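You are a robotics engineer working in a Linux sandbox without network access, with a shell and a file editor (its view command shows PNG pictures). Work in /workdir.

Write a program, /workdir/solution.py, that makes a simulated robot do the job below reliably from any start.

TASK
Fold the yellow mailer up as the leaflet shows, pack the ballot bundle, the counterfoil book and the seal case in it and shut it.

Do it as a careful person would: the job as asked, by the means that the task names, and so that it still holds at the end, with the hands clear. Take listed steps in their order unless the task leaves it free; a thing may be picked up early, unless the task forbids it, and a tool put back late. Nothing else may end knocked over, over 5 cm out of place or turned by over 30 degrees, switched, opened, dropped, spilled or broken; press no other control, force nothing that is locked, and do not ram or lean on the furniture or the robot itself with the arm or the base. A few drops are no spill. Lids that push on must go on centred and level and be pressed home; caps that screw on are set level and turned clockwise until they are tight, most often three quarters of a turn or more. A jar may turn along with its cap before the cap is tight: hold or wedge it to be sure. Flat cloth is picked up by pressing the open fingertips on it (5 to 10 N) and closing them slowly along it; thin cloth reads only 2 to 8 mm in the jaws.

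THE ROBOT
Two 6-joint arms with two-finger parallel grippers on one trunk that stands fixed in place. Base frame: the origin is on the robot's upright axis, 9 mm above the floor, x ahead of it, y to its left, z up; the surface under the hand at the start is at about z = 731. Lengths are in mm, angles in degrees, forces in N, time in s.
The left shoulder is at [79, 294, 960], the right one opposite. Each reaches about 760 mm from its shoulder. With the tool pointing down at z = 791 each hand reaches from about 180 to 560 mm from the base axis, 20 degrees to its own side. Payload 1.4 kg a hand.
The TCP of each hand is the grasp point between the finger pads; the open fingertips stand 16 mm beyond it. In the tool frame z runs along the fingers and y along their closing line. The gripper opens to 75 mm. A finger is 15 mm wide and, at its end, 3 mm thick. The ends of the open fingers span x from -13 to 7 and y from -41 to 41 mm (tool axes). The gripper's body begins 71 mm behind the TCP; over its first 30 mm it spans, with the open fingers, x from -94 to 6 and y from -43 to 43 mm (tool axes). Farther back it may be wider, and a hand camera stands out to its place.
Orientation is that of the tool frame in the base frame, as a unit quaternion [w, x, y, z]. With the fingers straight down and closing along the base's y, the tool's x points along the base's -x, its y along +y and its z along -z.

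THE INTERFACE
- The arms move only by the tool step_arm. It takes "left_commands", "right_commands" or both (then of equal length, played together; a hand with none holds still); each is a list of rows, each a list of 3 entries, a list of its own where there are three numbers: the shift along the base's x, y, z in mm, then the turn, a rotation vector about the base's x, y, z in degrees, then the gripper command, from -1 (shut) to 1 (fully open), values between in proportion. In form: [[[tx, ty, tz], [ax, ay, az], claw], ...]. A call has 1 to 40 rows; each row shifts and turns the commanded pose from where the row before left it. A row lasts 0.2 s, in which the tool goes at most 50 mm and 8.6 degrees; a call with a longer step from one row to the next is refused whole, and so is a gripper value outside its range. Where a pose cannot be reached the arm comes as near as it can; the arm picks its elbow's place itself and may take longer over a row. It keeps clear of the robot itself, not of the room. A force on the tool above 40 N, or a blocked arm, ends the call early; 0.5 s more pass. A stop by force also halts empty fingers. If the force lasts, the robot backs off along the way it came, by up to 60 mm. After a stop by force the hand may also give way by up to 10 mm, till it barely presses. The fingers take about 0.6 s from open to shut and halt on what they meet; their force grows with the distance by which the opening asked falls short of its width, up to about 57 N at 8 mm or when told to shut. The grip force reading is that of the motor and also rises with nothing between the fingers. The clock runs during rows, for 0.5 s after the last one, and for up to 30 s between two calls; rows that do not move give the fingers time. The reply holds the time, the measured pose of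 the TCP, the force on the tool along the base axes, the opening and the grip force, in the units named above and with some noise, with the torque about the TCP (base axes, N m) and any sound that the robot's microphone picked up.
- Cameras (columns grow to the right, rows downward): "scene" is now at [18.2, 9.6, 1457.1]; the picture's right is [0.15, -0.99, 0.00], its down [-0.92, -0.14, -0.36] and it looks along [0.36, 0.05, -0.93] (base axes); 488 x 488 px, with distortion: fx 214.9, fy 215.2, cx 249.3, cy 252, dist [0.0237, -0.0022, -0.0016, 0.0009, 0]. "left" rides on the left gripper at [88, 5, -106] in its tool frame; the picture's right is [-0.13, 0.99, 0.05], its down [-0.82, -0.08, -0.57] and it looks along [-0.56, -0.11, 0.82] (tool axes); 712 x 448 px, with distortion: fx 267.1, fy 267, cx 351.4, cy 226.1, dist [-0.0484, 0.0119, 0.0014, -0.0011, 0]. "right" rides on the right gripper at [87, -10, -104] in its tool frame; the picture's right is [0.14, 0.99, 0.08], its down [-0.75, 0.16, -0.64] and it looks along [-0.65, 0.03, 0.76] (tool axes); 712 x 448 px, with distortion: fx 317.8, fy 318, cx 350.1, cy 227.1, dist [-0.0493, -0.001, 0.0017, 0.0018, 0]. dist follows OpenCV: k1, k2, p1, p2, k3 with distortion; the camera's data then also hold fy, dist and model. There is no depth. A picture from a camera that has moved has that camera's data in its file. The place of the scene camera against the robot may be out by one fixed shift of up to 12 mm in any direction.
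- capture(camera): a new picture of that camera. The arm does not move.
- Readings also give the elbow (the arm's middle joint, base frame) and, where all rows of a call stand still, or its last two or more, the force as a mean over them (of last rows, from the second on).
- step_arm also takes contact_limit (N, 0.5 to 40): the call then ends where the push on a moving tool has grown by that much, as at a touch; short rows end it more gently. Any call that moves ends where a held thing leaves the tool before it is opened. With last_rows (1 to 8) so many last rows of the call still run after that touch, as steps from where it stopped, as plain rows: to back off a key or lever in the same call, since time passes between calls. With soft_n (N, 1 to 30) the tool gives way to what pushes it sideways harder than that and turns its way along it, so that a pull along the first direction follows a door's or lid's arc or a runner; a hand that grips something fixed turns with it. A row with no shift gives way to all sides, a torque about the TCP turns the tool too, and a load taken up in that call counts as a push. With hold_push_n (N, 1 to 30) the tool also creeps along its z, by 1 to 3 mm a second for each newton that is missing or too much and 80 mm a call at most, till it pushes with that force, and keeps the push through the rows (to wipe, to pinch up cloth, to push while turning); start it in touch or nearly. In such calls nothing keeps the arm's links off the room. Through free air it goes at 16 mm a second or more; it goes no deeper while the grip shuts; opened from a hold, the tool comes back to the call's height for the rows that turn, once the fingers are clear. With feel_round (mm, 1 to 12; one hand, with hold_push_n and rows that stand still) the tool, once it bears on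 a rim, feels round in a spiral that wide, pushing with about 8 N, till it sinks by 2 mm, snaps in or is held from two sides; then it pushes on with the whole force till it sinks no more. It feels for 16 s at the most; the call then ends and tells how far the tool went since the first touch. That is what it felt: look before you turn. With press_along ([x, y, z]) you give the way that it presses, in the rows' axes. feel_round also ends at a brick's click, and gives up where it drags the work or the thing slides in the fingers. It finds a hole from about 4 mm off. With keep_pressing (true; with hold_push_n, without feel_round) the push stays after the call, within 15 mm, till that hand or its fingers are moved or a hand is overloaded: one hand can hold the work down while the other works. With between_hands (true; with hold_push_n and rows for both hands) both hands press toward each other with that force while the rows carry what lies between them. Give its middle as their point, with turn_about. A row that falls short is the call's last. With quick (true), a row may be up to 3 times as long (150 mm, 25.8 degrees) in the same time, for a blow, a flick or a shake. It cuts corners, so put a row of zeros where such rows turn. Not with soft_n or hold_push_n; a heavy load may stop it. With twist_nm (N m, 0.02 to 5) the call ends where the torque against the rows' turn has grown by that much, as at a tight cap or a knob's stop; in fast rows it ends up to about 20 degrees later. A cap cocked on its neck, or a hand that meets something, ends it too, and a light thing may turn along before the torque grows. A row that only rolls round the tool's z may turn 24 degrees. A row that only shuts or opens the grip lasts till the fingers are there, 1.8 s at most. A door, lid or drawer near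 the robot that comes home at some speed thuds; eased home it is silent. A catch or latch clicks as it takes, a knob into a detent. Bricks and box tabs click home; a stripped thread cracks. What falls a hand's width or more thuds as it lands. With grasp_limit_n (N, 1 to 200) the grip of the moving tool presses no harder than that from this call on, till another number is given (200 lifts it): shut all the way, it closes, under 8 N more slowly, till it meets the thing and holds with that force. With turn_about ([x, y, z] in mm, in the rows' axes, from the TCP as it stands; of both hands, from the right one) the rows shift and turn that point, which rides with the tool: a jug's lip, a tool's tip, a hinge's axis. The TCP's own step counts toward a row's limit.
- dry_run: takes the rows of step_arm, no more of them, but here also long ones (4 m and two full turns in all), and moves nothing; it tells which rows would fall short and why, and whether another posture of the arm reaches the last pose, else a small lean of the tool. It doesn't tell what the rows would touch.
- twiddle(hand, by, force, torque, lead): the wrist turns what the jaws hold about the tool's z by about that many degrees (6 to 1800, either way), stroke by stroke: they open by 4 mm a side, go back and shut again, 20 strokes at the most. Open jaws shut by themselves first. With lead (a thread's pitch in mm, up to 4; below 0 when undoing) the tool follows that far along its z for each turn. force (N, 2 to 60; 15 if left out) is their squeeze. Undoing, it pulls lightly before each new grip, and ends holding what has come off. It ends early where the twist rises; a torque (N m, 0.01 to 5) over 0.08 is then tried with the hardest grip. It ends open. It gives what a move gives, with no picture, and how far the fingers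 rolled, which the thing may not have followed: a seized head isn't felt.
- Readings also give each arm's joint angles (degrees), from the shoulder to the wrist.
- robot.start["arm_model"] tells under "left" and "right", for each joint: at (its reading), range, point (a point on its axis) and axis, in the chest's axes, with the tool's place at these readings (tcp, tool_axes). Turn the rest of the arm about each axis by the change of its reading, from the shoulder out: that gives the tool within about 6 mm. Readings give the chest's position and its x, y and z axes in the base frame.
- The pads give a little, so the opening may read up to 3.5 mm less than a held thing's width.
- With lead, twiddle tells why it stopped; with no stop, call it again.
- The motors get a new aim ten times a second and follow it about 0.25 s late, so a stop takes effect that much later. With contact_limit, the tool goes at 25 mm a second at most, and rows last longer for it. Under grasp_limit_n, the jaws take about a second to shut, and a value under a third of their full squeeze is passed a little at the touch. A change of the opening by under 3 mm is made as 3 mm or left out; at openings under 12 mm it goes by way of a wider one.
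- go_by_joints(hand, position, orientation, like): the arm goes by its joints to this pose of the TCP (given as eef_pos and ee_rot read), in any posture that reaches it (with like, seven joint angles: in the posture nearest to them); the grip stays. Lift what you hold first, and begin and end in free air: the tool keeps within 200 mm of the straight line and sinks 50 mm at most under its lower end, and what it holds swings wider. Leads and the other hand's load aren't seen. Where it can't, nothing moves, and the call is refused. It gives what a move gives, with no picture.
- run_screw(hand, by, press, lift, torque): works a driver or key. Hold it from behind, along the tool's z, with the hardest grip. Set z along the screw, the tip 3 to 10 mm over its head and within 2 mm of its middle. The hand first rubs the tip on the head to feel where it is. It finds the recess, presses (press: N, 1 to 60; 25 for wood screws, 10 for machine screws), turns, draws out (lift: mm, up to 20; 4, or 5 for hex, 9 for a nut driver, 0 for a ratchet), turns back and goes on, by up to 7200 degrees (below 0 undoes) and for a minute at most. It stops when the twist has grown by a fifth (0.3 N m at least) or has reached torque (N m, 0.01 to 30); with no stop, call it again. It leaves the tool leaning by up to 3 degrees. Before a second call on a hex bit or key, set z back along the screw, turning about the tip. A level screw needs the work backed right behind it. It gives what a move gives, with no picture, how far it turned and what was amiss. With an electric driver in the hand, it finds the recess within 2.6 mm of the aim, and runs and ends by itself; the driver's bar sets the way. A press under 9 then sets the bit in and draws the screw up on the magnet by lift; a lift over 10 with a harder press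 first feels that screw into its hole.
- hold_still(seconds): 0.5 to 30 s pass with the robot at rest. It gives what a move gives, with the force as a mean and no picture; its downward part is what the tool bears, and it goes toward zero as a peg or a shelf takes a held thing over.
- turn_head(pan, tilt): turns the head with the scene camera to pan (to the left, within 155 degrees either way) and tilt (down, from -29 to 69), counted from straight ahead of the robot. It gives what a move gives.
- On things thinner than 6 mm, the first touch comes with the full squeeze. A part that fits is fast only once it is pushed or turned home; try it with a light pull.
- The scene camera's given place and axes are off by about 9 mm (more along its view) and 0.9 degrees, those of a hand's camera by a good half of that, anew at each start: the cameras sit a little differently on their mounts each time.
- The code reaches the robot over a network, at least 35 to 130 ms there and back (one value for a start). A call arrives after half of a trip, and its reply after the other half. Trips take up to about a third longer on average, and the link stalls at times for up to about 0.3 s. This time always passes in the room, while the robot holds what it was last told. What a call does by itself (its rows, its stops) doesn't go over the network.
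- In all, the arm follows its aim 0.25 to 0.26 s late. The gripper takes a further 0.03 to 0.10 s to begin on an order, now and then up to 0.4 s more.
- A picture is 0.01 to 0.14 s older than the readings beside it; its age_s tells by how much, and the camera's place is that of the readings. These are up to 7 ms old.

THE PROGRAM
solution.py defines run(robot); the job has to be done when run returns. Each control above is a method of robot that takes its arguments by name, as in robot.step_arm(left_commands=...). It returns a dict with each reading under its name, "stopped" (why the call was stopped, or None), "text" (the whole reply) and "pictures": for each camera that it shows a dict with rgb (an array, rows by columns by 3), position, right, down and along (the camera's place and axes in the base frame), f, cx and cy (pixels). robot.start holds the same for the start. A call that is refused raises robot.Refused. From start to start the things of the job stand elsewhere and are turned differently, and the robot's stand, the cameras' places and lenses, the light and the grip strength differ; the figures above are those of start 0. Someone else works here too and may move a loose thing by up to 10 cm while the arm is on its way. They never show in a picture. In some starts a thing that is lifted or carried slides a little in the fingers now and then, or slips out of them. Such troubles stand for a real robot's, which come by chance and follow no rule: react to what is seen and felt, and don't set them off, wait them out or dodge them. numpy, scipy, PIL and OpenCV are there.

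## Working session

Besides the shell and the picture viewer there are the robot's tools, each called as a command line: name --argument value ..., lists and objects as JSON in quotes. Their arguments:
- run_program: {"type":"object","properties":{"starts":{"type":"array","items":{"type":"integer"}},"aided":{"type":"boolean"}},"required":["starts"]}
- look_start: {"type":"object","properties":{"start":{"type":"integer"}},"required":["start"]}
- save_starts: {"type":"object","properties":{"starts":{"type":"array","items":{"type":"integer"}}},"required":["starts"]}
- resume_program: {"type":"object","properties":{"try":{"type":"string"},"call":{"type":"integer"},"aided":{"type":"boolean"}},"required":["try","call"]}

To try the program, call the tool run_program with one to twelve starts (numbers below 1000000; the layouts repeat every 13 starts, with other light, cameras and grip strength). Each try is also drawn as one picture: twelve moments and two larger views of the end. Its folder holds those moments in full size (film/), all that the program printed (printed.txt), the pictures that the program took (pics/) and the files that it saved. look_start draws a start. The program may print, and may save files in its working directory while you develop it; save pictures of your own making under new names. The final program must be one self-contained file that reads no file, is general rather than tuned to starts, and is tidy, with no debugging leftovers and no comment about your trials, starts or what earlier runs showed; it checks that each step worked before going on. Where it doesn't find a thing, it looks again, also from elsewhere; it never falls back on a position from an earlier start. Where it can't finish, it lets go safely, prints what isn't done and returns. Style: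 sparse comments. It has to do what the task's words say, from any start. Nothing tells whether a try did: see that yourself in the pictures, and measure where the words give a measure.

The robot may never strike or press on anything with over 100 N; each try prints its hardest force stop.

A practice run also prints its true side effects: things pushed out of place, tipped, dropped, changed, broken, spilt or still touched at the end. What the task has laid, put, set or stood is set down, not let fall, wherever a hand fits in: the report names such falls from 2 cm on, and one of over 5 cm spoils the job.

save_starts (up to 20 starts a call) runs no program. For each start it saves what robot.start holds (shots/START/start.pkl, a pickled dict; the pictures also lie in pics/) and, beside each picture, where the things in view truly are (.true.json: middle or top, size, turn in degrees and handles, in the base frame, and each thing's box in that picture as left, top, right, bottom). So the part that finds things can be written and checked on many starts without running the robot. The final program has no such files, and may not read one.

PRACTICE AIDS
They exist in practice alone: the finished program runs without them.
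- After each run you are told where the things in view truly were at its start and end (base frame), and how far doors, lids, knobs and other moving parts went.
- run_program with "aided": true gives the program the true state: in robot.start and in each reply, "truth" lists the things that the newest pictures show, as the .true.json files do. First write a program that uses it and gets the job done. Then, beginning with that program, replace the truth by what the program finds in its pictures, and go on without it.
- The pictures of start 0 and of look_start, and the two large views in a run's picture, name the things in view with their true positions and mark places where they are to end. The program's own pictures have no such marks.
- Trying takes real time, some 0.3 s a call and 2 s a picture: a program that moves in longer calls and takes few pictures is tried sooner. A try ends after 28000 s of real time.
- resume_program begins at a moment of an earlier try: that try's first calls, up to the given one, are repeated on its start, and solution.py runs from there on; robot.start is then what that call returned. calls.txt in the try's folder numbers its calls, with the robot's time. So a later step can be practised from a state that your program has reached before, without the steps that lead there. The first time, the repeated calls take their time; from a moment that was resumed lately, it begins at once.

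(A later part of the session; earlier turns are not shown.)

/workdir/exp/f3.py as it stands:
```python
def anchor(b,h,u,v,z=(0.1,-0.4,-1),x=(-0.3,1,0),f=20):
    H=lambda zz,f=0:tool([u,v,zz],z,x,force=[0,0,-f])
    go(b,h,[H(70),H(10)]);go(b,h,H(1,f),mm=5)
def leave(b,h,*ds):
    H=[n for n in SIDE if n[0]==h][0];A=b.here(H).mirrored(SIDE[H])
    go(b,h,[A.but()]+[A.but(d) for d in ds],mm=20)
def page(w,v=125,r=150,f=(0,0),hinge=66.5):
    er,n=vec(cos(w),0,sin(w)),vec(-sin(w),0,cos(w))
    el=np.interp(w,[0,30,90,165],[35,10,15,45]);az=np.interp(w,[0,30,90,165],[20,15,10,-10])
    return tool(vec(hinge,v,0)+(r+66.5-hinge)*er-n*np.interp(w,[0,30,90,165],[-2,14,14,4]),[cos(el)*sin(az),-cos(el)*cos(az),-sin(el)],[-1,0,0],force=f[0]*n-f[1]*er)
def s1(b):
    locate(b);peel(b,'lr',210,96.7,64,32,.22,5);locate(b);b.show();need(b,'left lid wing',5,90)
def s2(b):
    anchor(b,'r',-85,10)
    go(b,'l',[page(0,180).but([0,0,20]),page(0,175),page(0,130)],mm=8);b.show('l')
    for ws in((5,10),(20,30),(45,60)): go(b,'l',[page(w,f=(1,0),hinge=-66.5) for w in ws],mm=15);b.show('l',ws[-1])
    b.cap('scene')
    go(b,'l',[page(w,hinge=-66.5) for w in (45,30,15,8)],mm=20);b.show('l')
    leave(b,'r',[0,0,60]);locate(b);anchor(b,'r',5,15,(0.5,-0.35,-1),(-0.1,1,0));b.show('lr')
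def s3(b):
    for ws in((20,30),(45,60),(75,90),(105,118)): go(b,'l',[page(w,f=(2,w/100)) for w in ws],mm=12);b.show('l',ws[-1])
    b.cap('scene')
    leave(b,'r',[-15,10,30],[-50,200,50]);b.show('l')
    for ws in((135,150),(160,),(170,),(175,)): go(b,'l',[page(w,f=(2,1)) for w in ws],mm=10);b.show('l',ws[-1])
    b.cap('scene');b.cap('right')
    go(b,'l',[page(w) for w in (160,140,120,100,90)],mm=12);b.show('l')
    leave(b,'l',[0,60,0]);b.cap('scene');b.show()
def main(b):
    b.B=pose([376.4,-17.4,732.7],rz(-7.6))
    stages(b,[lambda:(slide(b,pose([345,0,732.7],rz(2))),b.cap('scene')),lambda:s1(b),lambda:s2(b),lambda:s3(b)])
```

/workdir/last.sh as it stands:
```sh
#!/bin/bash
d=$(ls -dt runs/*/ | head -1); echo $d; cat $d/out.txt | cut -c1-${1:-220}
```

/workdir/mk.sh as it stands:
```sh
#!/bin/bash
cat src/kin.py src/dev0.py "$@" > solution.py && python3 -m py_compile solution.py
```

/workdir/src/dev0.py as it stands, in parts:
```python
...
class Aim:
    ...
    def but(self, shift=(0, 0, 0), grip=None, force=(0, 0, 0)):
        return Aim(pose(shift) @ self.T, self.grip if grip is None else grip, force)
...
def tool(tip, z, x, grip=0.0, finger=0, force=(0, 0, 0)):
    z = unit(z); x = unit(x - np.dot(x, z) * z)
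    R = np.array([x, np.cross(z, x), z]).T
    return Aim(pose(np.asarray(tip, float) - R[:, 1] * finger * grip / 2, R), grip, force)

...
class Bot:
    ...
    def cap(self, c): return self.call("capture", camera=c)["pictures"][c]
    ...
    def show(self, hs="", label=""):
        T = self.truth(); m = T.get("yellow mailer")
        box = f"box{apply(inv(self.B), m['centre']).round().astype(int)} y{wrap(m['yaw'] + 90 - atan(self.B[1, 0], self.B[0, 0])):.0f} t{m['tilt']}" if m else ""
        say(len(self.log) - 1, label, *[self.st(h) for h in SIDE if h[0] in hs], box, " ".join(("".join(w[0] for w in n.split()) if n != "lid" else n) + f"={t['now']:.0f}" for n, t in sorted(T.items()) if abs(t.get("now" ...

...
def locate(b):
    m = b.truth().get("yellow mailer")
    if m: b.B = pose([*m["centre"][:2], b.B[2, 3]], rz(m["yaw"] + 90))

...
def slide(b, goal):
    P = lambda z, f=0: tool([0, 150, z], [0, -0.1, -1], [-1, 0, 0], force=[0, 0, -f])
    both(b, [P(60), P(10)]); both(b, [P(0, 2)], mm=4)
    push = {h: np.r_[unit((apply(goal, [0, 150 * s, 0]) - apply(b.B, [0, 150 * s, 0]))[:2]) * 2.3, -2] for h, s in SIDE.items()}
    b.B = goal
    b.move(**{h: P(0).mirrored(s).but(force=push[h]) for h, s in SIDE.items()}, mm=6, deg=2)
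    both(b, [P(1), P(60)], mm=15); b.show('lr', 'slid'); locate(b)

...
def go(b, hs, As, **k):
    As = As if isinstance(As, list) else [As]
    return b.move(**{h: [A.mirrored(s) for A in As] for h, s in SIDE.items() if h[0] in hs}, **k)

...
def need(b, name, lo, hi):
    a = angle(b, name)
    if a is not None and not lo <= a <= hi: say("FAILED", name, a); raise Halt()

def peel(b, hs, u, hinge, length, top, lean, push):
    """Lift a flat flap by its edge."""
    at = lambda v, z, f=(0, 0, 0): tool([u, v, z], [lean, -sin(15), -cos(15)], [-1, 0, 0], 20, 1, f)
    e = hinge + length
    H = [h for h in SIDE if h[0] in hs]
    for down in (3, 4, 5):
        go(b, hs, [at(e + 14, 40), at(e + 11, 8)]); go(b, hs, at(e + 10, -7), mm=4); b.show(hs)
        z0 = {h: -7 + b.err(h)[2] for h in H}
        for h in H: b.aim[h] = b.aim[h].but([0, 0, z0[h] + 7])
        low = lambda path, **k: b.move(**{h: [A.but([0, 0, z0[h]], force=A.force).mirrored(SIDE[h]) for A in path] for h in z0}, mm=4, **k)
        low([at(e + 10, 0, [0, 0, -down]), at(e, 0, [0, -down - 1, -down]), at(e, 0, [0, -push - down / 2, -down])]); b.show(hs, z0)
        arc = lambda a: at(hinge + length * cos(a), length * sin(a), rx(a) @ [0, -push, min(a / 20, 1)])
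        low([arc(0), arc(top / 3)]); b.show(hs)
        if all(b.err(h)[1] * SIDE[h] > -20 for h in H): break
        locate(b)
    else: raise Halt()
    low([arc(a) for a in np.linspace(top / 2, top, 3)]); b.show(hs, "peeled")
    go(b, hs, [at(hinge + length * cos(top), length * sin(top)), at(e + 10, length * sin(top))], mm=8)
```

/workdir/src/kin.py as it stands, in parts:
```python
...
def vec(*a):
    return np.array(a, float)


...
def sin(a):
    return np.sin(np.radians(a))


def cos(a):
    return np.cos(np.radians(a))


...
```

run_program --starts '[0]' --aided true

```text
start 0: the program ran to its end; ended at 22 s after 15 calls; force stops 0; side effects: none; picture: runs/028_start0/film.png
truly, at the start (base frame, mm): yellow mailer middle [376.0, -17.0, 733.0], turned -98.0 degrees; ballot bundle middle [529.0, 334.0, 739.0], turned 98.0 degrees; yellow mailer inside top [380.0, -18.0, 734.0], turned -98.0 degrees; counterfoil book middle [549.0, -268.0, 739.0], turned 46.0 degrees; seal case middle [283.0, 393.0, 739.0], turned 85.0 degrees; yellow mailer left inner wall middle [406.0, 205.0, 733.0], turned to 0.0 degrees (shut 90.0, open 0.0); yellow mailer left wall top middle [401.0, 166.0, 733.0], turned to 0.0 degrees (shut 90.0, open 0.0); yellow mailer left front ear middle [294.0, 130.0, 733.0], turned to -0.0 degrees (shut 90.0, open 0.0); yellow mailer left outer wall middle [396.0, 126.0, 733.0], turned to 0.0 degrees (shut 90.0, open 0.0); yellow mailer left back ear middle [495.0, 103.0, 733.0], turned to 0.0 degrees (shut 90.0, open 0.0); yellow mailer front wall middle [275.0, -4.0, 733.0], turned to 0.0 degrees (shut 90.0, open 0.0); yellow mailer right inner wall middle [347.0, -240.0, 733.0], turned to 0.0 degrees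 (shut 90.0, open 0.0); yellow mailer right wall top middle [352.0, -201.0, 733.0], turned to 0.0 degrees (shut 90.0, open 0.0); yellow mailer back wall middle [479.0, -31.0, 733.0], turned to 0.0 degrees (shut 90.0, open 0.0); yellow mailer left lid wing middle [596.0, 79.0, 733.0], turned to 0.0 degrees (shut 90.0, open 0.0); yellow mailer right outer wall middle [357.0, -161.0, 733.0], turned to -0.0 degrees (shut 90.0, open 0.0)
truly, at the end (base frame, mm): yellow mailer middle [364.0, -2.0, 733.0], turned -94.0 degrees; ballot bundle middle [529.0, 334.0, 739.0], turned 98.0 degrees; yellow mailer inside top [368.0, -2.0, 734.0], turned -94.0 degrees; counterfoil book middle [549.0, -268.0, 739.0], turned 46.0 degrees; seal case middle [283.0, 393.0, 739.0], turned 85.0 degrees; yellow mailer left lid wing middle [578.0, 108.0, 733.0], turned to 1.0 degrees (shut 90.0, open 0.0); yellow mailer right lid wing middle [560.0, -141.0, 733.0], turned to 0.8 degrees (shut 90.0, open 0.0); yellow mailer right back ear middle [456.0, -144.0, 733.0], turned to 1.0 degrees (shut 90.0, open 0.0); yellow mailer left back ear middle [475.0, 125.0, 733.0], turned to 0.6 degrees (shut 90.0, open 0.0); yellow mailer lid middle [568.0, -17.0, 733.0], turned to 0.2 degrees (shut 90.0, open 0.0); yellow mailer tuck flap middle [666.0, -24.0, 733.0], turned to -0.2 degrees (shut 90.0, open 0.0); yellow mailer back wall middle [467.0, -9.0, 733.0], turned to -0.1 degrees (shut 90.0, open 0.0); yellow mailer right outer wall middle [354.0, -147.0, 733.0], turned to 0.3 degrees (shut 90.0, open 0.0); yellow mailer right wall top middle [351.0, -187.0, 733.0], turned to 0.1 degrees (shut 90.0, open 0.0); yellow mailer left outer wall middle [375.0, 142.0, 733.0], turned to 0.4 degrees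 (shut 90.0, open 0.0); yellow mailer left wall top middle [377.0, 182.0, 733.0], turned to 0.4 degrees (shut 90.0, open 0.0)
truly, parts that move: yellow mailer left inner wall turns from 90 (shut) to 0 (open) degrees: 0 at the start, 0 to 0 on the way, 0 at the end; yellow mailer left wall top turns from 90 (shut) to 0 (open) degrees: 0 at the start, 0 to 0.4 on the way, 0.4 at the end; yellow mailer left front ear turns from 90 (shut) to 0 (open) degrees: -0 at the start, -0 to -0 on the way, 0 at the end; yellow mailer left outer wall turns from 90 (shut) to 0 (open) degrees: 0 at the start, 0 to 0.4 on the way, 0.4 at the end; yellow mailer left back ear turns from 90 (shut) to 0 (open) degrees: 0 at the start, 0 to 0.6 on the way, 0.6 at the end; yellow mailer front wall turns from 90 (shut) to 0 (open) degrees: 0 at the start, 0 to 0 on the way, 0 at the end; yellow mailer right inner wall turns from 90 (shut) to 0 (open) degrees: 0 at the start, 0 to 0 on the way, 0 at the end; yellow mailer right wall top turns from 90 (shut) to 0 (open) degrees: 0 at the start, 0 to 0.1 on the way, 0.1 at the end
```

```bash
cd /workdir && ./last.sh
```

```text
runs/028_start0/
-- 0
4 slid l[ -0.5 150.3  61.1] e[-0.5  0.3  1.1] F[ 1 -1 -2] r[  -1.  -146.9   60.9] e[-1.   3.1  0.9] F[ 0  0 -1] box[19 -3  0] y-7 t0 
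6 == mark t=10 box[0 0 0] y0 t0 
-- 1
8  l[206.  162.   -0.7] e[-4.   1.   3.7] F[-2  1  2] r[ 207.6 -161.1   -0.3] e[-2.4 -0.   4.2] F[-1 -1  4] box[0 0 0] y0 t0 
9 [-3.3 -2.8] l[206.9 151.2  -0.3] e[-3.1  0.2  0.4] F[-5  7  4] r[ 206.5 -146.2    0.1] e[-3.5  4.8  0.3] F[-5 -7  6] box[-1  2  0] y1 t0 
10  l[208.9 150.5   6.7] e[-1.1  0.5 -4.5] F[ 1  5 -1] r[ 207.1 -148.1    6.6] e[-2.9  1.8 -5. ] F[ 3 -3 -2] box[0 2 1] y1 t0 llw=3 rlw=2
11 peeled l[210.4 148.4  30. ] e[ 0.4  7.1 -3.2] F[-3  6  0] r[ 202.8 -148.8   21.1] e[ -7.2  -7.4 -12.5] F[-3 -6 -2] box[-1  4 10] y0 t3 llw=5 rlw=4
12  box[0 0 0] y0 t0 lbe=1 llw=1 rbe=1 rlw=1
FAILED left lid wing 1.0
15 HALT l[211.5 157.8  34.4] e[-1.3  0.4 -2.1] F[4 0 0] r[ 205.9 -165.1   35. ] e[-1.2 -0.4 -1.5] F[3 1 0] box[0 0 0] y0 t0 lbe=1 llw=1 rbe=1 rlw=1
wall 24
```

```bash
cd /workdir && python3 - <<'E'
s=open('exp/f3.py').read()
s=s.replace("locate(b);peel(b,'lr',210,96.7,64,32,.22,5);locate(b);b.show();need(b,'left lid wing',5,90)","locate(b);anchor(b,'r',175,20,(0.4,-0.3,-1),(-1,0.5,0),12);peel(b,'l',210,96.7,64,38,.25,6);locate(b);b.show();need(b,'left lid wing',5,90);leave(b,'r',[0,0,60])")
open('exp/f3.py','w').write(s)
s=open('src/dev0.py').read()
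s=s.replace("[P(0, 2)]","[P(0, 5)]").replace("* 2.3, -2]","* 4, -5]")
open('src/dev0.py','w').write(s)
E
./mk.sh exp/f3.py && python3 fake.py
```

```text
call 11 {'hands': 12}
call 18 {'right plate': 9}
call 25 {'right plate': 11}
call 38 {'left plate': 12}

time 78 calls 44
```

run_program --starts '[0]' --aided true

```text
start 0: the program ran to its end; ended at 84 s after 44 calls; force stops 0; side effects: none; picture: runs/029_start0/film.png
truly, at the start (base frame, mm): yellow mailer middle [376.0, -17.0, 733.0], turned -98.0 degrees; ballot bundle middle [529.0, 334.0, 739.0], turned 98.0 degrees; yellow mailer inside top [380.0, -18.0, 734.0], turned -98.0 degrees; counterfoil book middle [549.0, -268.0, 739.0], turned 46.0 degrees; seal case middle [283.0, 393.0, 739.0], turned 85.0 degrees; yellow mailer left inner wall middle [406.0, 205.0, 733.0], turned to 0.0 degrees (shut 90.0, open 0.0); yellow mailer left wall top middle [401.0, 166.0, 733.0], turned to 0.0 degrees (shut 90.0, open 0.0); yellow mailer left front ear middle [294.0, 130.0, 733.0], turned to -0.0 degrees (shut 90.0, open 0.0); yellow mailer left outer wall middle [396.0, 126.0, 733.0], turned to 0.0 degrees (shut 90.0, open 0.0); yellow mailer left back ear middle [495.0, 103.0, 733.0], turned to 0.0 degrees (shut 90.0, open 0.0); yellow mailer front wall middle [275.0, -4.0, 733.0], turned to 0.0 degrees (shut 90.0, open 0.0); yellow mailer right inner wall middle [347.0, -240.0, 733.0], turned to 0.0 degrees (shut 90.0, open 0.0); yellow mailer right wall top middle [352.0, -201.0, 733.0], turned to 0.0 degrees (shut 90.0, open 0.0); yellow mailer back wall middle [479.0, -31.0, 733.0], turned to 0.0 degrees (shut 90.0, open 0.0); yellow mailer left lid wing middle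 [596.0, 79.0, 733.0], turned to 0.0 degrees (shut 90.0, open 0.0); yellow mailer right outer wall middle [357.0, -161.0, 733.0], turned to -0.0 degrees (shut 90.0, open 0.0)
truly, at the end (base frame, mm): yellow mailer middle [357.0, -4.0, 733.0], turned -94.0 degrees; ballot bundle middle [529.0, 334.0, 739.0], turned 98.0 degrees; yellow mailer inside top [361.0, -4.0, 734.0], turned -94.0 degrees; counterfoil book middle [549.0, -268.0, 739.0], turned 46.0 degrees; seal case middle [283.0, 393.0, 739.0], turned 85.0 degrees; yellow mailer right inner wall middle [341.0, -227.0, 733.0], turned to 0.0 degrees (shut 90.0, open 0.0); yellow mailer right wall top middle [344.0, -188.0, 733.0], turned to 0.1 degrees (shut 90.0, open 0.0); yellow mailer right outer wall middle [347.0, -148.0, 733.0], turned to 0.0 degrees (shut 90.0, open 0.0); yellow mailer right front ear middle [246.0, -131.0, 733.0], turned to 0.0 degrees (shut 90.0, open 0.0); yellow mailer left back ear middle [468.0, 124.0, 733.0], turned to 0.0 degrees (shut 90.0, open 0.0); yellow mailer left wall top middle [370.0, 181.0, 733.0], turned to 0.1 degrees (shut 90.0, open 0.0); yellow mailer left inner wall middle [373.0, 220.0, 733.0], turned to -0.0 degrees (shut 90.0, open 0.0); yellow mailer left outer wall middle [367.0, 141.0, 733.0], turned to 0.0 degrees (shut 90.0, open 0.0); yellow mailer right back ear middle [449.0, -145.0, 733.0], turned to 0.0 degrees (shut 90.0, open 0.0); yellow mailer left lid wing middle [571.0, 106.0, 735.0], turned to 5.2 degrees (shut 90.0, open 0.0); yellow mailer front wall middle [255.0, 4.0, 733.0], turned to 0.0 degrees (shut 90.0, open 0.0)
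truly, parts that move: yellow mailer left inner wall turns from 90 (shut) to 0 (open) degrees: 0 at the start, 0 to 0 on the way, -0 at the end; yellow mailer left wall top turns from 90 (shut) to 0 (open) degrees: 0 at the start, 0 to 0.1 on the way, 0.1 at the end; yellow mailer left front ear turns from 90 (shut) to 0 (open) degrees: -0 at the start, -0 to -0 on the way, 0 at the end; yellow mailer left outer wall turns from 90 (shut) to 0 (open) degrees: 0 at the start, 0 to 0 on the way, 0 at the end; yellow mailer left back ear turns from 90 (shut) to 0 (open) degrees: 0 at the start, 0 to 0 on the way, 0 at the end; yellow mailer front wall turns from 90 (shut) to 0 (open) degrees: 0 at the start, 0 to 0 on the way, 0 at the end; yellow mailer right inner wall turns from 90 (shut) to 0 (open) degrees: 0 at the start, 0 to 0 on the way, 0 at the end; yellow mailer right wall top turns from 90 (shut) to 0 (open) degrees: 0 at the start, 0 to 0.1 on the way, 0.1 at the end
```

```bash
cd /workdir && ./last.sh
```

```text
runs/029_start0/
-- 0
4 slid l[  1.1 150.6  59.7] e[ 1.1  0.6 -0.3] F[ 1 -1 -2] r[  -0.9 -146.9   61.2] e[-0.9  3.1  1.2] F[-1  0 -1] box[6 1 0] y-3 t0 
6 == mark t=10 box[0 0 0] y0 t0 
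-- 1
10  l[204.3 160.6  -0.7] e[-5.7 -0.4  3.7] F[-3  1  2] box[0 0 0] y0 t0 
11 [-3.3] l[205.5 147.5   0. ] e[-4.5 -3.5  0.7] F[-3  7  4] box[0 0 0] y0 t0 
12  l[206.6 146.9   8.1] e[-3.4 -2.6 -5.2] F[ 0  6 -2] box[1 0 0] y0 t0 llw=6
13 peeled l[206.8 141.6  27.4] e[ -3.2   4.2 -11.3] F[0 6 0] box[1 0 0] y0 t0 llw=24
14  box[0 0 0] y0 t0 llw=6
16 == mark t=30 box[0 0 0] y0 t0 llw=6
-- 2
19  l[227.6 145.8   2.6] e[11.1 15.8  0.6] F[3 4 0] box[ 4 -5  0] y-3 t0 llw=2
20 10 l[211.6 123.1  50.2] e[-1.2 -1.9  4.3] F[ 0 -1  2] box[ 4 -5  0] y-3 t0 llw=5
21 30 l[180.9 124.  131.7] e[-4.7 -1.   2.3] F[-1 -1 -1] box[ 4 -5  0] y-3 t0 llw=5
22 60 l[ 85.2 123.  240. ] e[-1.9 -2.   1.9] F[ 2  1 -1] box[ 4 -5  0] y-3 t0 
24  l[212.9 123.4  36.7] e[-1.2 -1.6 -0.5] F[-3  0  1] box[ 4 -5  0] y-3 t0 llw=5
27  l[202.3 139.1  37.1] e[-0.6 -1.6 -0.1] F[-3 -1  1] r[  1.1 -17.    4. ] e[-3.9 -2.   3. ] F[-4 -2 16] box[0 0 0] y0 t0 llw=5
28 == mark t=57 box[0 0 0] y0 t0 llw=5
-- 3
29 30 l[199.  119.7  70.9] e[-4.4 -5.3  8. ] F[1 0 0] box[0 0 0] y0 t0 llw=5
30 60 l[145.9 121.4 126. ] e[-7.8 -3.6  3.1] F[ 3  0 -2] box[0 0 0] y0 t0 llw=5
31 90 l[ 75.  122.3 146.6] e[-5.5 -2.7 -3.4] F[1 1 1] box[0 0 0] y0 t0 
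32 118 l[  0.2 125.1 129.6] e[-4.9  0.1 -7.7] F[1 1 0] box[0 0 0] y0 t0 
34  l[  0.1 125.1 129.7] e[-5.   0.1 -7.6] F[ 1  1 -1] box[1 0 0] y0 t0 
35 150 l[-63.1 127.1  72.2] e[-2.7  2.1 -8. ] F[1 0 1] box[1 0 0] y0 t0 
36 160 l[-72.8 126.8  47.9] e[ 0.   1.8 -7.8] F[0 1 0] box[1 0 0] y0 t0 
37 170 l[-78.1 127.   23. ] e[ 2.4  2.  -7. ] F[0 1 2] box[1 0 0] y0 t0 
38 175 l[-79.5 126.4  11.3] e[ 3.   1.4 -5.7] F[1 0 1] box[1 0 0] y0 t0 
41  l[ 80.3 124.3 148.6] e[-0.2 -0.7 -1.4] F[-2  0  1] box[1 0 0] y0 t0 llw=5
43  box[1 0 0] y0 t0 llw=5
44 == mark t=84 box[1 0 0] y0 t0 llw=5
wall 94
```

```bash
cd /workdir && python3 - <<'E'
s=open('exp/f3.py').read()
s=s.replace("64,38,.25,6)","64,55,.25,6)").replace("need(b,'left lid wing',5,90)","need(b,'left lid wing',12,90)")
open('exp/f3.py','w').write(s)
s=open('src/dev0.py').read()
s=s.replace("[0, -push, min(a / 20, 1)]","[0, -push * np.interp(a, [25, 60], [1, .5]), 3 * min(a / 25, 1)]")
open('src/dev0.py','w').write(s)
E
./mk.sh exp/f3.py
```

```text
(no output)
```

resume_program --try "029_start0" --call 6 --aided true

```text
start 0: the program ran to its end; ended at 85 s after 38 calls; force stops 0; side effects: none; picture: runs/030_start0/film.png
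truly, at the start (base frame, mm): yellow mailer middle [376.0, -17.0, 733.0], turned -98.0 degrees; ballot bundle middle [529.0, 334.0, 739.0], turned 98.0 degrees; yellow mailer inside top [380.0, -18.0, 734.0], turned -98.0 degrees; counterfoil book middle [549.0, -268.0, 739.0], turned 46.0 degrees; seal case middle [283.0, 393.0, 739.0], turned 85.0 degrees; yellow mailer left inner wall middle [406.0, 205.0, 733.0], turned to 0.0 degrees (shut 90.0, open 0.0); yellow mailer left wall top middle [401.0, 166.0, 733.0], turned to 0.0 degrees (shut 90.0, open 0.0); yellow mailer left front ear middle [294.0, 130.0, 733.0], turned to -0.0 degrees (shut 90.0, open 0.0); yellow mailer left outer wall middle [396.0, 126.0, 733.0], turned to 0.0 degrees (shut 90.0, open 0.0); yellow mailer left back ear middle [495.0, 103.0, 733.0], turned to 0.0 degrees (shut 90.0, open 0.0); yellow mailer front wall middle [275.0, -4.0, 733.0], turned to 0.0 degrees (shut 90.0, open 0.0); yellow mailer right inner wall middle [347.0, -240.0, 733.0], turned to 0.0 degrees (shut 90.0, open 0.0); yellow mailer right wall top middle [352.0, -201.0, 733.0], turned to 0.0 degrees (shut 90.0, open 0.0); yellow mailer back wall middle [479.0, -31.0, 733.0], turned to 0.0 degrees (shut 90.0, open 0.0); yellow mailer left lid wing middle [596.0, 79.0, 733.0], turned to 0.0 degrees (shut 90.0, open 0.0); yellow mailer right outer wall middle [357.0, -161.0, 733.0], turned to -0.0 degrees (shut 90.0, open 0.0)
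truly, at the end (base frame, mm): yellow mailer middle [351.0, -11.0, 733.0], turned -94.0 degrees; ballot bundle middle [529.0, 334.0, 739.0], turned 98.0 degrees; yellow mailer inside top [355.0, -11.0, 734.0], turned -94.0 degrees; counterfoil book middle [549.0, -268.0, 739.0], turned 46.0 degrees; seal case middle [283.0, 393.0, 739.0], turned 85.0 degrees; yellow mailer right inner wall middle [336.0, -235.0, 734.0], turned to 0.0 degrees (shut 90.0, open 0.0); yellow mailer right wall top middle [338.0, -195.0, 733.0], turned to 0.1 degrees (shut 90.0, open 0.0); yellow mailer right outer wall middle [341.0, -156.0, 733.0], turned to 0.3 degrees (shut 90.0, open 0.0); yellow mailer right front ear middle [242.0, -139.0, 742.0], turned to 0.4 degrees (shut 90.0, open 0.0); yellow mailer left back ear middle [462.0, 117.0, 733.0], turned to 0.0 degrees (shut 90.0, open 0.0); yellow mailer left wall top middle [363.0, 173.0, 733.0], turned to 0.1 degrees (shut 90.0, open 0.0); yellow mailer left inner wall middle [366.0, 213.0, 733.0], turned to -0.0 degrees (shut 90.0, open 0.0); yellow mailer left outer wall middle [361.0, 134.0, 733.0], turned to 0.0 degrees (shut 90.0, open 0.0); yellow mailer right back ear middle [443.0, -153.0, 733.0], turned to 0.0 degrees (shut 90.0, open 0.0); yellow mailer left lid wing middle [564.0, 96.0, 745.0], turned to 26.6 degrees (shut 90.0, open 0.0); yellow mailer front wall middle [250.0, -4.0, 742.0], turned to 15.1 degrees (shut 90.0, open 0.0)
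truly, parts that move: yellow mailer left inner wall turns from 90 (shut) to 0 (open) degrees: 0 at the start, 0 to 0 on the way, -0 at the end; yellow mailer left wall top turns from 90 (shut) to 0 (open) degrees: 0 at the start, 0 to 0.1 on the way, 0.1 at the end; yellow mailer left front ear turns from 90 (shut) to 0 (open) degrees: -0 at the start, -0 to -0 on the way, 0 at the end; yellow mailer left outer wall turns from 90 (shut) to 0 (open) degrees: 0 at the start, 0 to 2 on the way, 0 at the end; yellow mailer left back ear turns from 90 (shut) to 0 (open) degrees: 0 at the start, 0 to 0 on the way, 0 at the end; yellow mailer front wall turns from 90 (shut) to 0 (open) degrees: 0 at the start, 0 to 48.2 on the way, 15.1 at the end; yellow mailer right inner wall turns from 90 (shut) to 0 (open) degrees: 0 at the start, 0 to 0 on the way, 0 at the end; yellow mailer right wall top turns from 90 (shut) to 0 (open) degrees: 0 at the start, 0 to 0.1 on the way, 0.1 at the end
```

```bash
cd /workdir && ./last.sh
```

```text
runs/030_start0/
-- 1
10  l[207.1 160.6  -0.1] e[-2.9 -0.4  4.3] F[-2  1  3] box[0 0 0] y0 t0 
11 [-2.7] l[207.1 146.8   0.4] e[-2.9 -4.2  0.6] F[2 6 4] box[1 0 0] y0 t0 
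12  l[211.4 142.5  20.4] e[ 1.4 -5.3  0.4] F[ 2  6 -1] box[2 1 0] y-1 t0 llw=17
13 peeled l[211.2  94.6  65. ] e[  1.2 -29.2  12.7] F[-1 -1  1] box[2 1 0] y-1 t0 llw=21
14  box[0 0 0] y0 t0 llw=21
16 == mark t=31 box[0 0 0] y0 t0 llw=21
-- 2
19  l[217.7 134.   -0.3] e[ 1.2  4.  -2.3] F[ 2  2 -1] box[0 0 0] y0 t0 llw=30
20 10 l[211.8 125.4  43.4] e[-0.9  0.4 -2.5] F[ 3  1 -1] box[0 0 5] y0 t5 bw=2 fw=5 llw=42 low=1 row=1
21 30 l[185.7 127.3 123.6] e[ 0.1  2.3 -5.8] F[ 4  1 -3] box[-3  0 21] y0 t19 bw=8 fw=18 llw=38 low=1 lid=3 row=2
22 60 l[ 90.1 125.8 233.7] e[ 3.   0.8 -4.3] F[ 3  2 -1] box[-22  -1  50] y1 t48 bw=9 fw=48 llw=38 low=2 lid=4 row=2
24  l[215.1 125.3  36.7] e[ 1.   0.3 -0.5] F[-5  0  1] box[ 0 -1 11] y0 t10 fw=10 llw=27 low=2 row=2
27  l[216.8 142.5  35.6] e[ 1.6  0.6 -1.6] F[-3  1  0] r[  1.8 -15.9   4.3] e[-3.2 -0.9  3.3] F[-5 -1 15] box[1 0 0] y0 t0 bw=4 fw=15 llw=34 lid=2
28 == mark t=58 box[1 0 0] y0 t0 bw=4 fw=15 llw=34 lid=2
-- 3
29 30 l[205.4 127.2  62.2] e[ 2.   2.2 -0.7] F[ 1  1 -1] box[1 0 0] y-1 t0 bw=9 fw=15 llw=52 lid=5
30 60 l[147.6 123.8 126.5] e[-6.  -1.2  3.6] F[ 2 -1 -2] box[1 0 0] y-1 t0 fw=15 llw=27
31 90 l[ 75.7 123.7 147.3] e[-4.8 -1.3 -2.7] F[ 2  0 -1] box[1 0 0] y-1 t0 fw=15
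32 118 l[  0.7 125.4 131. ] e[-4.4  0.4 -6.3] F[ 2  1 -1] box[1 0 0] y-1 t0 fw=15
34  l[  0.2 125.2 130.9] e[-5.   0.2 -6.4] F[ 2  1 -1] box[2 0 0] y-1 t0 fw=15
35 150 l[-62.6 127.5  72.7] e[-2.2  2.5 -7.5] F[0 1 1] box[2 0 0] y-1 t0 fw=15
36 160 l[-72.  127.2  49.1] e[ 0.9  2.2 -6.6] F[-1  0  1] box[2 0 0] y-1 t0 fw=15
37 170 l[-77.4 127.3  23.9] e[ 3.2  2.3 -6.1] F[0 1 0] box[2 0 0] y-1 t0 fw=15
38 175 l[-78.5 127.   11.3] e[ 4.1  2.  -5.8] F[1 1 1] box[2 0 0] y-1 t0 fw=15
41  l[ 82.6 124.2 150.8] e[ 2.1 -0.8  0.8] F[-1  1  0] box[2 0 0] y-1 t0 llw=27
43  box[2 0 0] y-1 t0 fw=15 llw=27
44 == mark t=85 box[2 0 0] y-1 t0 fw=15 llw=27
wall 81
```

```bash
cd /workdir && python3 - <<'E'
s=open('exp/f3.py').read()
s=s.replace("def page(w,v=125,","def page(w,v=78,").replace("page(0,130)],mm=8)","page(0,112),page(2,105,hinge=-66.5),page(4,95,hinge=-66.5)],mm=8)").replace("((5,10),(20,30),(45,60))","((6,10),(20,30),(45,60,68))")
open('exp/f3.py','w').write(s)
E
./mk.sh exp/f3.py; python3 fake.py
```

```text
call 11 {'hands': 12}
call 18 {'right plate': 9}
call 25 {'right plate': 11}

time 82 calls 44
```

resume_program --try "030_start0" --call 16 --aided true

```text
start 0: the program ran to its end; ended at 87 s after 28 calls; force stops 0; side effects: none; picture: runs/031_start0/film.png
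truly, at the start (base frame, mm): yellow mailer middle [376.0, -17.0, 733.0], turned -98.0 degrees; ballot bundle middle [529.0, 334.0, 739.0], turned 98.0 degrees; yellow mailer inside top [380.0, -18.0, 734.0], turned -98.0 degrees; counterfoil book middle [549.0, -268.0, 739.0], turned 46.0 degrees; seal case middle [283.0, 393.0, 739.0], turned 85.0 degrees; yellow mailer left inner wall middle [406.0, 205.0, 733.0], turned to 0.0 degrees (shut 90.0, open 0.0); yellow mailer left wall top middle [401.0, 166.0, 733.0], turned to 0.0 degrees (shut 90.0, open 0.0); yellow mailer left front ear middle [294.0, 130.0, 733.0], turned to -0.0 degrees (shut 90.0, open 0.0); yellow mailer left outer wall middle [396.0, 126.0, 733.0], turned to 0.0 degrees (shut 90.0, open 0.0); yellow mailer left back ear middle [495.0, 103.0, 733.0], turned to 0.0 degrees (shut 90.0, open 0.0); yellow mailer front wall middle [275.0, -4.0, 733.0], turned to 0.0 degrees (shut 90.0, open 0.0); yellow mailer right inner wall middle [347.0, -240.0, 733.0], turned to 0.0 degrees (shut 90.0, open 0.0); yellow mailer right wall top middle [352.0, -201.0, 733.0], turned to 0.0 degrees (shut 90.0, open 0.0); yellow mailer back wall middle [479.0, -31.0, 733.0], turned to 0.0 degrees (shut 90.0, open 0.0); yellow mailer left lid wing middle [596.0, 79.0, 733.0], turned to 0.0 degrees (shut 90.0, open 0.0); yellow mailer right outer wall middle [357.0, -161.0, 733.0], turned to -0.0 degrees (shut 90.0, open 0.0)
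truly, at the end (base frame, mm): yellow mailer middle [278.0, -85.0, 733.0], turned -81.0 degrees; ballot bundle middle [529.0, 334.0, 739.0], turned 98.0 degrees; yellow mailer inside top [282.0, -84.0, 734.0], turned -81.0 degrees; counterfoil book middle [549.0, -268.0, 739.0], turned 46.0 degrees; seal case middle [283.0, 393.0, 739.0], turned 85.0 degrees; yellow mailer right outer wall middle [301.0, -228.0, 733.0], turned to 0.2 degrees (shut 90.0, open 0.0); yellow mailer right wall top middle [307.0, -267.0, 733.0], turned to 0.2 degrees (shut 90.0, open 0.0); yellow mailer right front ear middle [202.0, -234.0, 748.0], turned to 0.9 degrees (shut 90.0, open 0.0); yellow mailer left lid wing middle [406.0, 59.0, 844.0], turned to 25.2 degrees (shut 90.0, open 0.0); yellow mailer right inner wall middle [313.0, -306.0, 733.0], turned to 0.1 degrees (shut 90.0, open 0.0); yellow mailer right back ear middle [388.0, -204.0, 759.0], turned to 0.0 degrees (shut 90.0, open 0.0); yellow mailer front wall middle [180.0, -100.0, 748.0], turned to 24.9 degrees (shut 90.0, open 0.0); yellow mailer back wall middle [368.0, -70.0, 760.0], turned to 48.2 degrees (shut 90.0, open 0.0); yellow mailer left back ear middle [346.0, 63.0, 759.0], turned to -1.5 degrees (shut 90.0, open 0.0); yellow mailer right lid wing middle [454.0, -183.0, 836.0], turned to 0.0 degrees (shut 90.0, open 0.0); yellow mailer tuck flap middle [499.0, -49.0, 908.0], turned to -0.9 degrees (shut 90.0, open 0.0)
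truly, parts that move: yellow mailer left inner wall turns from 90 (shut) to 0 (open) degrees: 0 at the start, 0 to 0 on the way, -0 at the end; yellow mailer left wall top turns from 90 (shut) to 0 (open) degrees: 0 at the start, 0 to 0.1 on the way, 0 at the end; yellow mailer left front ear turns from 90 (shut) to 0 (open) degrees: -0 at the start, -0 to 0.2 on the way, 0.2 at the end; yellow mailer left outer wall turns from 90 (shut) to 0 (open) degrees: 0 at the start, 0 to 2.1 on the way, 0 at the end; yellow mailer left back ear turns from 90 (shut) to 0 (open) degrees: 0 at the start, -2.8 to 0.4 on the way, -1.5 at the end; yellow mailer front wall turns from 90 (shut) to 0 (open) degrees: 0 at the start, 0 to 63.3 on the way, 24.9 at the end; yellow mailer right inner wall turns from 90 (shut) to 0 (open) degrees: 0 at the start, 0 to 0.2 on the way, 0.1 at the end; yellow mailer right wall top turns from 90 (shut) to 0 (open) degrees: 0 at the start, 0 to 0.3 on the way, 0.2 at the end
```

```bash
cd /workdir && ./last.sh
```

```text
runs/031_start0/
-- 2
19  l[219.2 106.6  11.6] e[ 3.4 11.6 -8. ] F[ 3  2 -1] box[ 1 -1  0] y0 t1 llw=52
20 10 l[219.1  87.9  41.2] e[ 6.3  9.9 -4.6] F[ 3  2 -2] box[ 4 -6  7] y-3 t6 bw=3 fw=6 llw=49 low=1 lid=1 row=1
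21 30 l[190.5  85.7 123.7] e[ 4.9  7.7 -5.7] F[ 4  2 -2] box[ 0 -6 26] y-3 t23 bw=8 fw=22 llw=34 low=2 lid=3 row=2
22 68 l[ 55.2  81.3 254.1] e[ 2.7  3.3 -3.1] F[ 4  3 -2] box[-32  -4  60] y-3 t64 bw=9 fw=63 llw=25 low=2 lid=4 rfe=-1 row=2
24  l[214.   80.4  36. ] e[-0.   2.4 -1.1] F[-2  1  1] box[ 3 -7 18] y-4 t16 fw=16 llw=29 low=2 lid=1 row=2
27  l[209.2  99.3  31.7] e[ 1.2  3.3 -5.4] F[-3  0 -2] r[  4.1 -19.8   3.9] e[-0.9 -4.8  2.9] F[-4 -2 15] box[ 6 -6  0] y-4 t0 bw=8 fw=22 llw=47 lid=2 rfe=1
28 == mark t=60 box[ 6 -6  0] y-4 t0 bw=8 fw=22 llw=47 lid=2 rfe=1
-- 3
29 30 l[207.9  83.2  57.4] e[ 4.5  5.2 -5.5] F[ 2  2 -2] box[12 -9  0] y-7 t0 bw=19 fw=22 llw=46 lid=6 rfe=1
30 60 l[156.1  85.7 111.7] e[  2.5   7.7 -11.3] F[ 4  2 -2] box[ 13 -10   0] y-8 t0 bw=53 fw=22 llw=50 lid=7 rfe=1
31 90 l[ 79.3  78.7 143.3] e[-1.2  0.7 -6.7] F[1 0 1] box[ 13 -10   0] y-8 t0 bw=96 fw=22 llw=26 lid=7 rfe=1
  >> 32  ['the right forearm leant on something, up to 4 N']
32 118 l[ 29.7  82.4 141.6] e[24.6  4.4  4.3] F[8 2 2] box[ 8 -7  0] y-5 t0 bw=114 fw=22 llw=26 lid=-2 rfe=1 tf=-7
34  l[  3.1  78.2 135.9] e[-2.   0.2 -1.4] F[1 0 1] box[-84 -58   0] y32 t0 bw=63 fw=22 llw=26 lid=1 rfe=1 tf=-1
35 150 l[-61.6  82.8  70.2] e[ -1.2   4.8 -10. ] F[-1 -1  0] box[-84 -60   0] y32 t0 bw=68 llw=26 lid=1 rfe=1
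36 160 l[-62.6  78.9  62.1] e[10.3  0.9  6.4] F[ 2  4 10] box[-85 -64   0] y31 t0 bw=64 llw=27 lid=1 rfe=1
37 170 l[-44.9  73.3  47.6] e[35.6 -4.7 17.6] F[4 5 9] box[-89 -75   0] y28 t0 bw=45 lbe=-1 llw=48 lid=4 rfe=1
38 175 l[-54.9  71.7  30.4] e[27.7 -6.3 13.3] F[3 2 7] box[-91 -79   0] y26 t0 bw=36 lbe=-3 llw=48 rfe=1
41  l[ 80.9  77.9 148.9] e[ 0.4 -0.1 -1.1] F[-3  0  2] box[-69 -86   0] y14 t0 bw=48 fw=25 lbe=-2 llw=25 rfe=1 tf=-1
43  box[-69 -86   0] y14 t0 bw=48 fw=25 lbe=-2 llw=25 rfe=1 tf=-1
44 == mark t=87 box[-69 -86   0] y14 t0 bw=48 fw=25 lbe=-2 llw=25 rfe=1 tf=-1
wall 79
```

View /workdir/runs/031_start0/film.png

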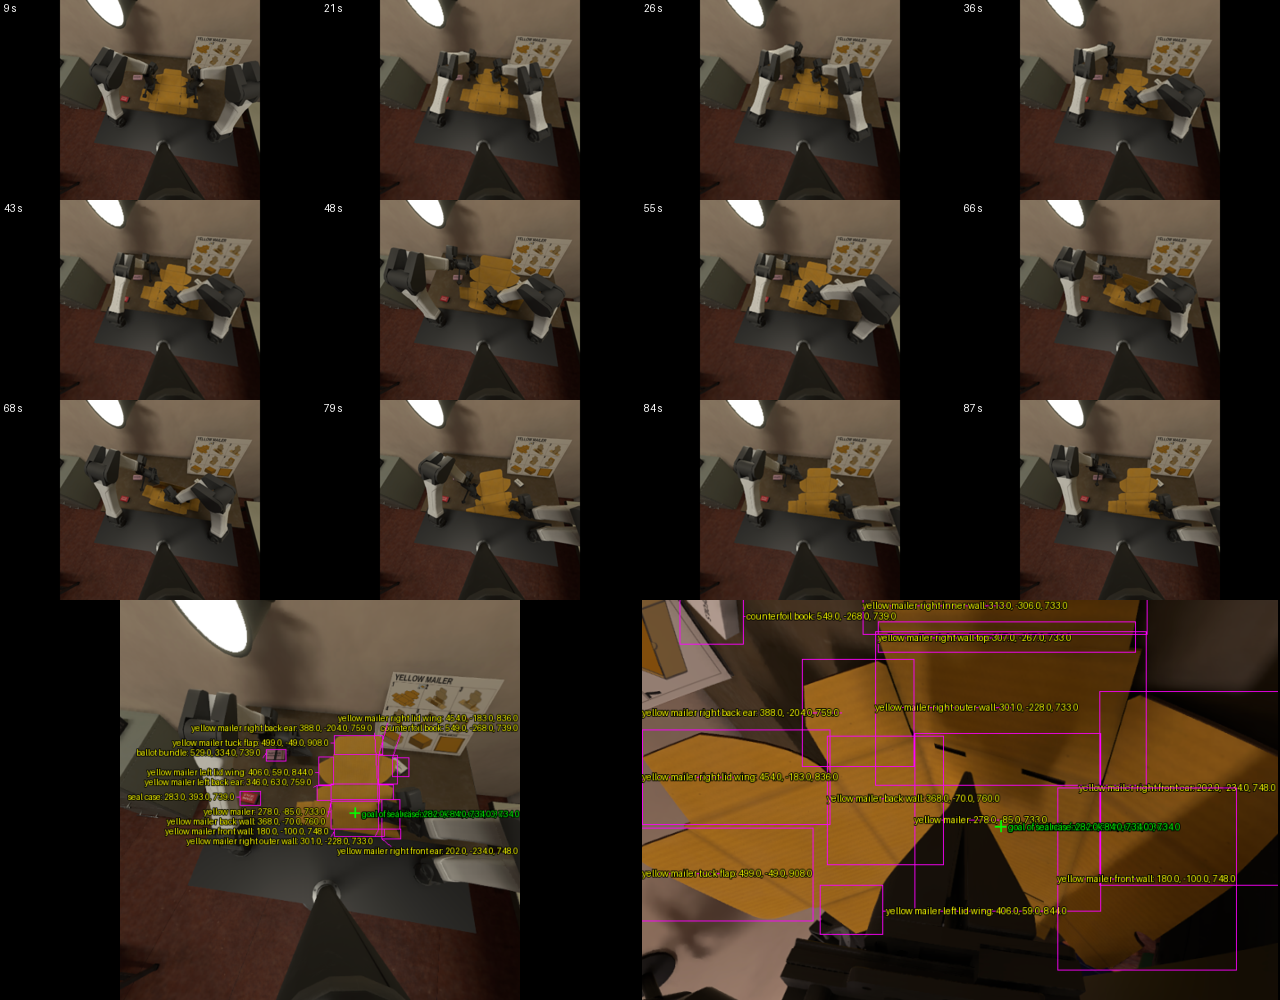

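```bash
cd /workdir && python3 - <<'E'
s=open('exp/f3.py').read()
a=s.index('def page');b=s.index('def s1')
s=s[:a]+'''def page(w,v=106,r=150,f=(0,0),hinge=66.5,lag=0):
    er,n=vec(cos(w),0,sin(w)),vec(-sin(w),0,cos(w))
    p=vec(hinge,v,0)+(r+66.5-hinge)*er-n*lag
    el=np.interp(p[2],[5,55],[33,8]) if w<60 else np.interp(w,[60,90,165],[8,15,45]);az=np.interp(w,[0,30,90,165],[20,15,12,-10])
    return tool(p,[cos(el)*sin(az),-cos(el)*cos(az),-sin(el)],[-1,0,0],force=f[0]*n-f[1]*er)
'''+s[b:]
a=s.index('def s2');b=s.index('def main')
s=s[:a]+'''def s2(b):
    anchor(b,'r',-85,10)
    go(b,'l',[page(1,180).but([0,0,20]),page(1,175),page(1)],mm=8);b.show('l')
    for ws in((4,10),(20,30),(45,60,70)): go(b,'l',[page(w,f=(1,0),hinge=-66.5) for w in ws],mm=15);b.show('l',ws[-1])
    go(b,'l',[page(w,hinge=-66.5) for w in (45,30,15,8,4)]+[page(2),page(2,130)],mm=20);b.show('l')
    leave(b,'r',[0,0,60]);locate(b);anchor(b,'r',5,0,(0.15,-0.4,-1),(-0.3,1,0));locate(b)
    go(b,'l',[page(1)],mm=8);b.show('lr')
    for ws in((10,20,30),(45,60),(70,78)): go(b,'l',[page(w,f=(2,0)) for w in ws],mm=12);b.show('l',ws[-1])
    go(b,'l',[page(w) for w in (60,45,30,20)],mm=20);leave(b,'r',[0,0,60]);b.show('l');need(b,'back wall',30,90)
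def s3(b):
    locate(b);anchor(b,'r',10,190,(0.2,-0.45,-1),(-1,0.3,0),22);locate(b);b.show('r')
    P=lambda w,f=(0,0):page(w,72,np.interp(w,[35,90,170],[200,180,130]),f,lag=4)
    go(b,'l',[page(20,r=200),P(22)],mm=15)
    for ws in((45,60),(75,90),(105,120),(135,150)): go(b,'l',[P(w,(1.5,1.5)) for w in ws],mm=12);b.show('l',ws[-1])
    for ws in((160,),(170,),(175,)): go(b,'l',[P(w,(4,1)) for w in ws],mm=10);b.show('l',ws[-1])
    b.cap('scene');b.cap('right')
    go(b,'l',[P(w) for w in (160,140,120,100,90)],mm=12);b.show('l')
    leave(b,'r',[0,0,50]);b.cap('scene');b.show()
'''+s[b:]
open('exp/f3.py','w').write(s)
E
./mk.sh exp/f3.py; python3 fake.py
```

```text
call 11 {'hands': 12}
call 18 {'right plate': 9}
call 24 {'right plate': 11}

time 99 calls 49
```

resume_program --try "030_start0" --call 16 --aided true

```text
start 0: the program ran to its end; ended at 74 s after 19 calls; force stops 0; side effects: none; picture: runs/032_start0/film.png
truly, at the start (base frame, mm): yellow mailer middle [376.0, -17.0, 733.0], turned -98.0 degrees; ballot bundle middle [529.0, 334.0, 739.0], turned 98.0 degrees; yellow mailer inside top [380.0, -18.0, 734.0], turned -98.0 degrees; counterfoil book middle [549.0, -268.0, 739.0], turned 46.0 degrees; seal case middle [283.0, 393.0, 739.0], turned 85.0 degrees; yellow mailer left inner wall middle [406.0, 205.0, 733.0], turned to 0.0 degrees (shut 90.0, open 0.0); yellow mailer left wall top middle [401.0, 166.0, 733.0], turned to 0.0 degrees (shut 90.0, open 0.0); yellow mailer left front ear middle [294.0, 130.0, 733.0], turned to -0.0 degrees (shut 90.0, open 0.0); yellow mailer left outer wall middle [396.0, 126.0, 733.0], turned to 0.0 degrees (shut 90.0, open 0.0); yellow mailer left back ear middle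 [495.0, 103.0, 733.0], turned to 0.0 degrees (shut 90.0, open 0.0); yellow mailer front wall middle [275.0, -4.0, 733.0], turned to 0.0 degrees (shut 90.0, open 0.0); yellow mailer right inner wall middle [347.0, -240.0, 733.0], turned to 0.0 degrees (shut 90.0, open 0.0); yellow mailer right wall top middle [352.0, -201.0, 733.0], turned to 0.0 degrees (shut 90.0, open 0.0); yellow mailer back wall middle [479.0, -31.0, 733.0], turned to 0.0 degrees (shut 90.0, open 0.0); yellow mailer left lid wing middle [596.0, 79.0, 733.0], turned to 0.0 degrees (shut 90.0, open 0.0); yellow mailer right outer wall middle [357.0, -161.0, 733.0], turned to -0.0 degrees (shut 90.0, open 0.0)
truly, at the end (base frame, mm): yellow mailer middle [355.0, -5.0, 733.0], turned -94.0 degrees; ballot bundle middle [529.0, 334.0, 739.0], turned 98.0 degrees; yellow mailer inside top [359.0, -5.0, 734.0], turned -94.0 degrees; seal case middle [283.0, 393.0, 739.0], turned 85.0 degrees; yellow mailer left lid wing middle [548.0, 104.0, 806.0], turned to 22.7 degrees (shut 90.0, open 0.0); yellow mailer left back ear middle [463.0, 123.0, 749.0], turned to 0.0 degrees (shut 90.0, open 0.0); yellow mailer back wall middle [454.0, -12.0, 750.0], turned to 27.4 degrees (shut 90.0, open 0.0); yellow mailer front wall middle [255.0, 3.0, 746.0], turned to 20.7 degrees (shut 90.0, open 0.0); yellow mailer lid middle [543.0, -18.0, 797.0], turned to 0.4 degrees (shut 90.0, open 0.0); yellow mailer tuck flap middle [630.0, -25.0, 842.0], turned to -0.0 degrees (shut 90.0, open 0.0); yellow mailer right outer wall middle [344.0, -149.0, 733.0], turned to 0.2 degrees (shut 90.0, open 0.0); yellow mailer right back ear middle [443.0, -146.0, 749.0], turned to 0.0 degrees (shut 90.0, open 0.0); yellow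 mailer left outer wall middle [366.0, 140.0, 733.0], turned to 0.1 degrees (shut 90.0, open 0.0); yellow mailer right front ear middle [246.0, -132.0, 745.0], turned to 0.0 degrees (shut 90.0, open 0.0); yellow mailer left front ear middle [266.0, 138.0, 745.0], turned to 0.0 degrees (shut 90.0, open 0.0); yellow mailer right wall top middle [342.0, -189.0, 733.0], turned to 0.0 degrees (shut 90.0, open 0.0)
truly, parts that move: yellow mailer left inner wall turns from 90 (shut) to 0 (open) degrees: 0 at the start, 0 to 0 on the way, 0 at the end; yellow mailer left wall top turns from 90 (shut) to 0 (open) degrees: 0 at the start, 0 to 0.1 on the way, 0.1 at the end; yellow mailer left front ear turns from 90 (shut) to 0 (open) degrees: -0 at the start, -0 to -0 on the way, 0 at the end; yellow mailer left outer wall turns from 90 (shut) to 0 (open) degrees: 0 at the start, 0 to 2 on the way, 0.1 at the end; yellow mailer left back ear turns from 90 (shut) to 0 (open) degrees: 0 at the start, 0 to 0 on the way, 0 at the end; yellow mailer front wall turns from 90 (shut) to 0 (open) degrees: 0 at the start, 0 to 65.1 on the way, 20.7 at the end; yellow mailer right inner wall turns from 90 (shut) to 0 (open) degrees: 0 at the start, 0 to 0 on the way, 0 at the end; yellow mailer right wall top turns from 90 (shut) to 0 (open) degrees: 0 at the start, 0 to 0.1 on the way, 0 at the end
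```

```bash
cd /workdir && ./last.sh
```

```text
runs/032_start0/
-- 2
19  l[218.4 112.2   0.7] e[ 2.   6.2 -1.9] F[ 3  2 -1] box[0 0 0] y0 t0 llw=46
20 10 l[213.6 108.2  47.9] e[ 1.4  2.2 -1.3] F[1 2 0] box[ 0 -1  8] y0 t7 bw=4 fw=7 llw=32 low=1 lid=2 row=1
21 30 l[179.7 107.9 137.2] e[ 1.1  1.9 -4.3] F[ 3  1 -3] box[-6  0 28] y0 t25 bw=8 fw=24 llw=29 low=2 lid=4 row=2
22 70 l[ 32.1 107.4 265.9] e[ 1.9  1.4 -0. ] F[2 0 0] box[-39   0  61] y0 t65 bw=8 fw=65 llw=26 low=2 lid=4 row=2
23  l[217.2 128.7   7.4] e[ 0.8 -1.3  2.2] F[-3 -1  0] box[ 0  0 12] y0 t10 bw=-1 fw=10 llw=23 low=2 row=2
27  l[216.5 109.7  -1. ] e[-0.   3.7 -3.6] F[-6  2  0] r[ 1.1 -2.   3.2] e[-3.9 -2.   2.2] F[ 0 -1 16] box[0 0 0] y0 t0 fw=21 llw=46
28 30 l[198.6 109.5  70.5] e[ 2.2  3.5 -4.5] F[ 1  2 -2] box[ 0 -1  0] y0 t0 bw=24 fw=21 llw=34 lid=8
29 60 l[144.4 109.1 125.7] e[ 2.9  3.1 -4.3] F[ 3  1 -2] box[ 0 -1  0] y0 t0 bw=55 fw=21 llw=33 lid=8
30 78 l[100.1 108.9 148.1] e[2.4 2.9 1.3] F[ 4  1 -1] box[ 0 -1  0] y0 t0 bw=74 fw=21 llw=30 lid=8
32  l[207.9 107.7  51.5] e[0.5 1.7 0.2] F[-2  0  1] box[ 0 -1  0] y0 t0 bw=27 fw=21 llw=23
FAILED back wall 27.4
35 HALT l[207.9 107.7  51.5] e[0.5 1.7 0.2] F[-2  0  1] r[ 6.2  1.9 64. ] e[1.2 1.9 3. ] F[ 0  0 -1] box[ 0 -1  0] y0 t0 bw=27 fw=21 llw=23
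wall 56
```

```bash
cd /workdir && sed -i "s/(70,78)/(75,88)/; s/'back wall',30,90/'back wall',22,90/" exp/f3.py && ./mk.sh exp/f3.py
```

```text
(no output)
```

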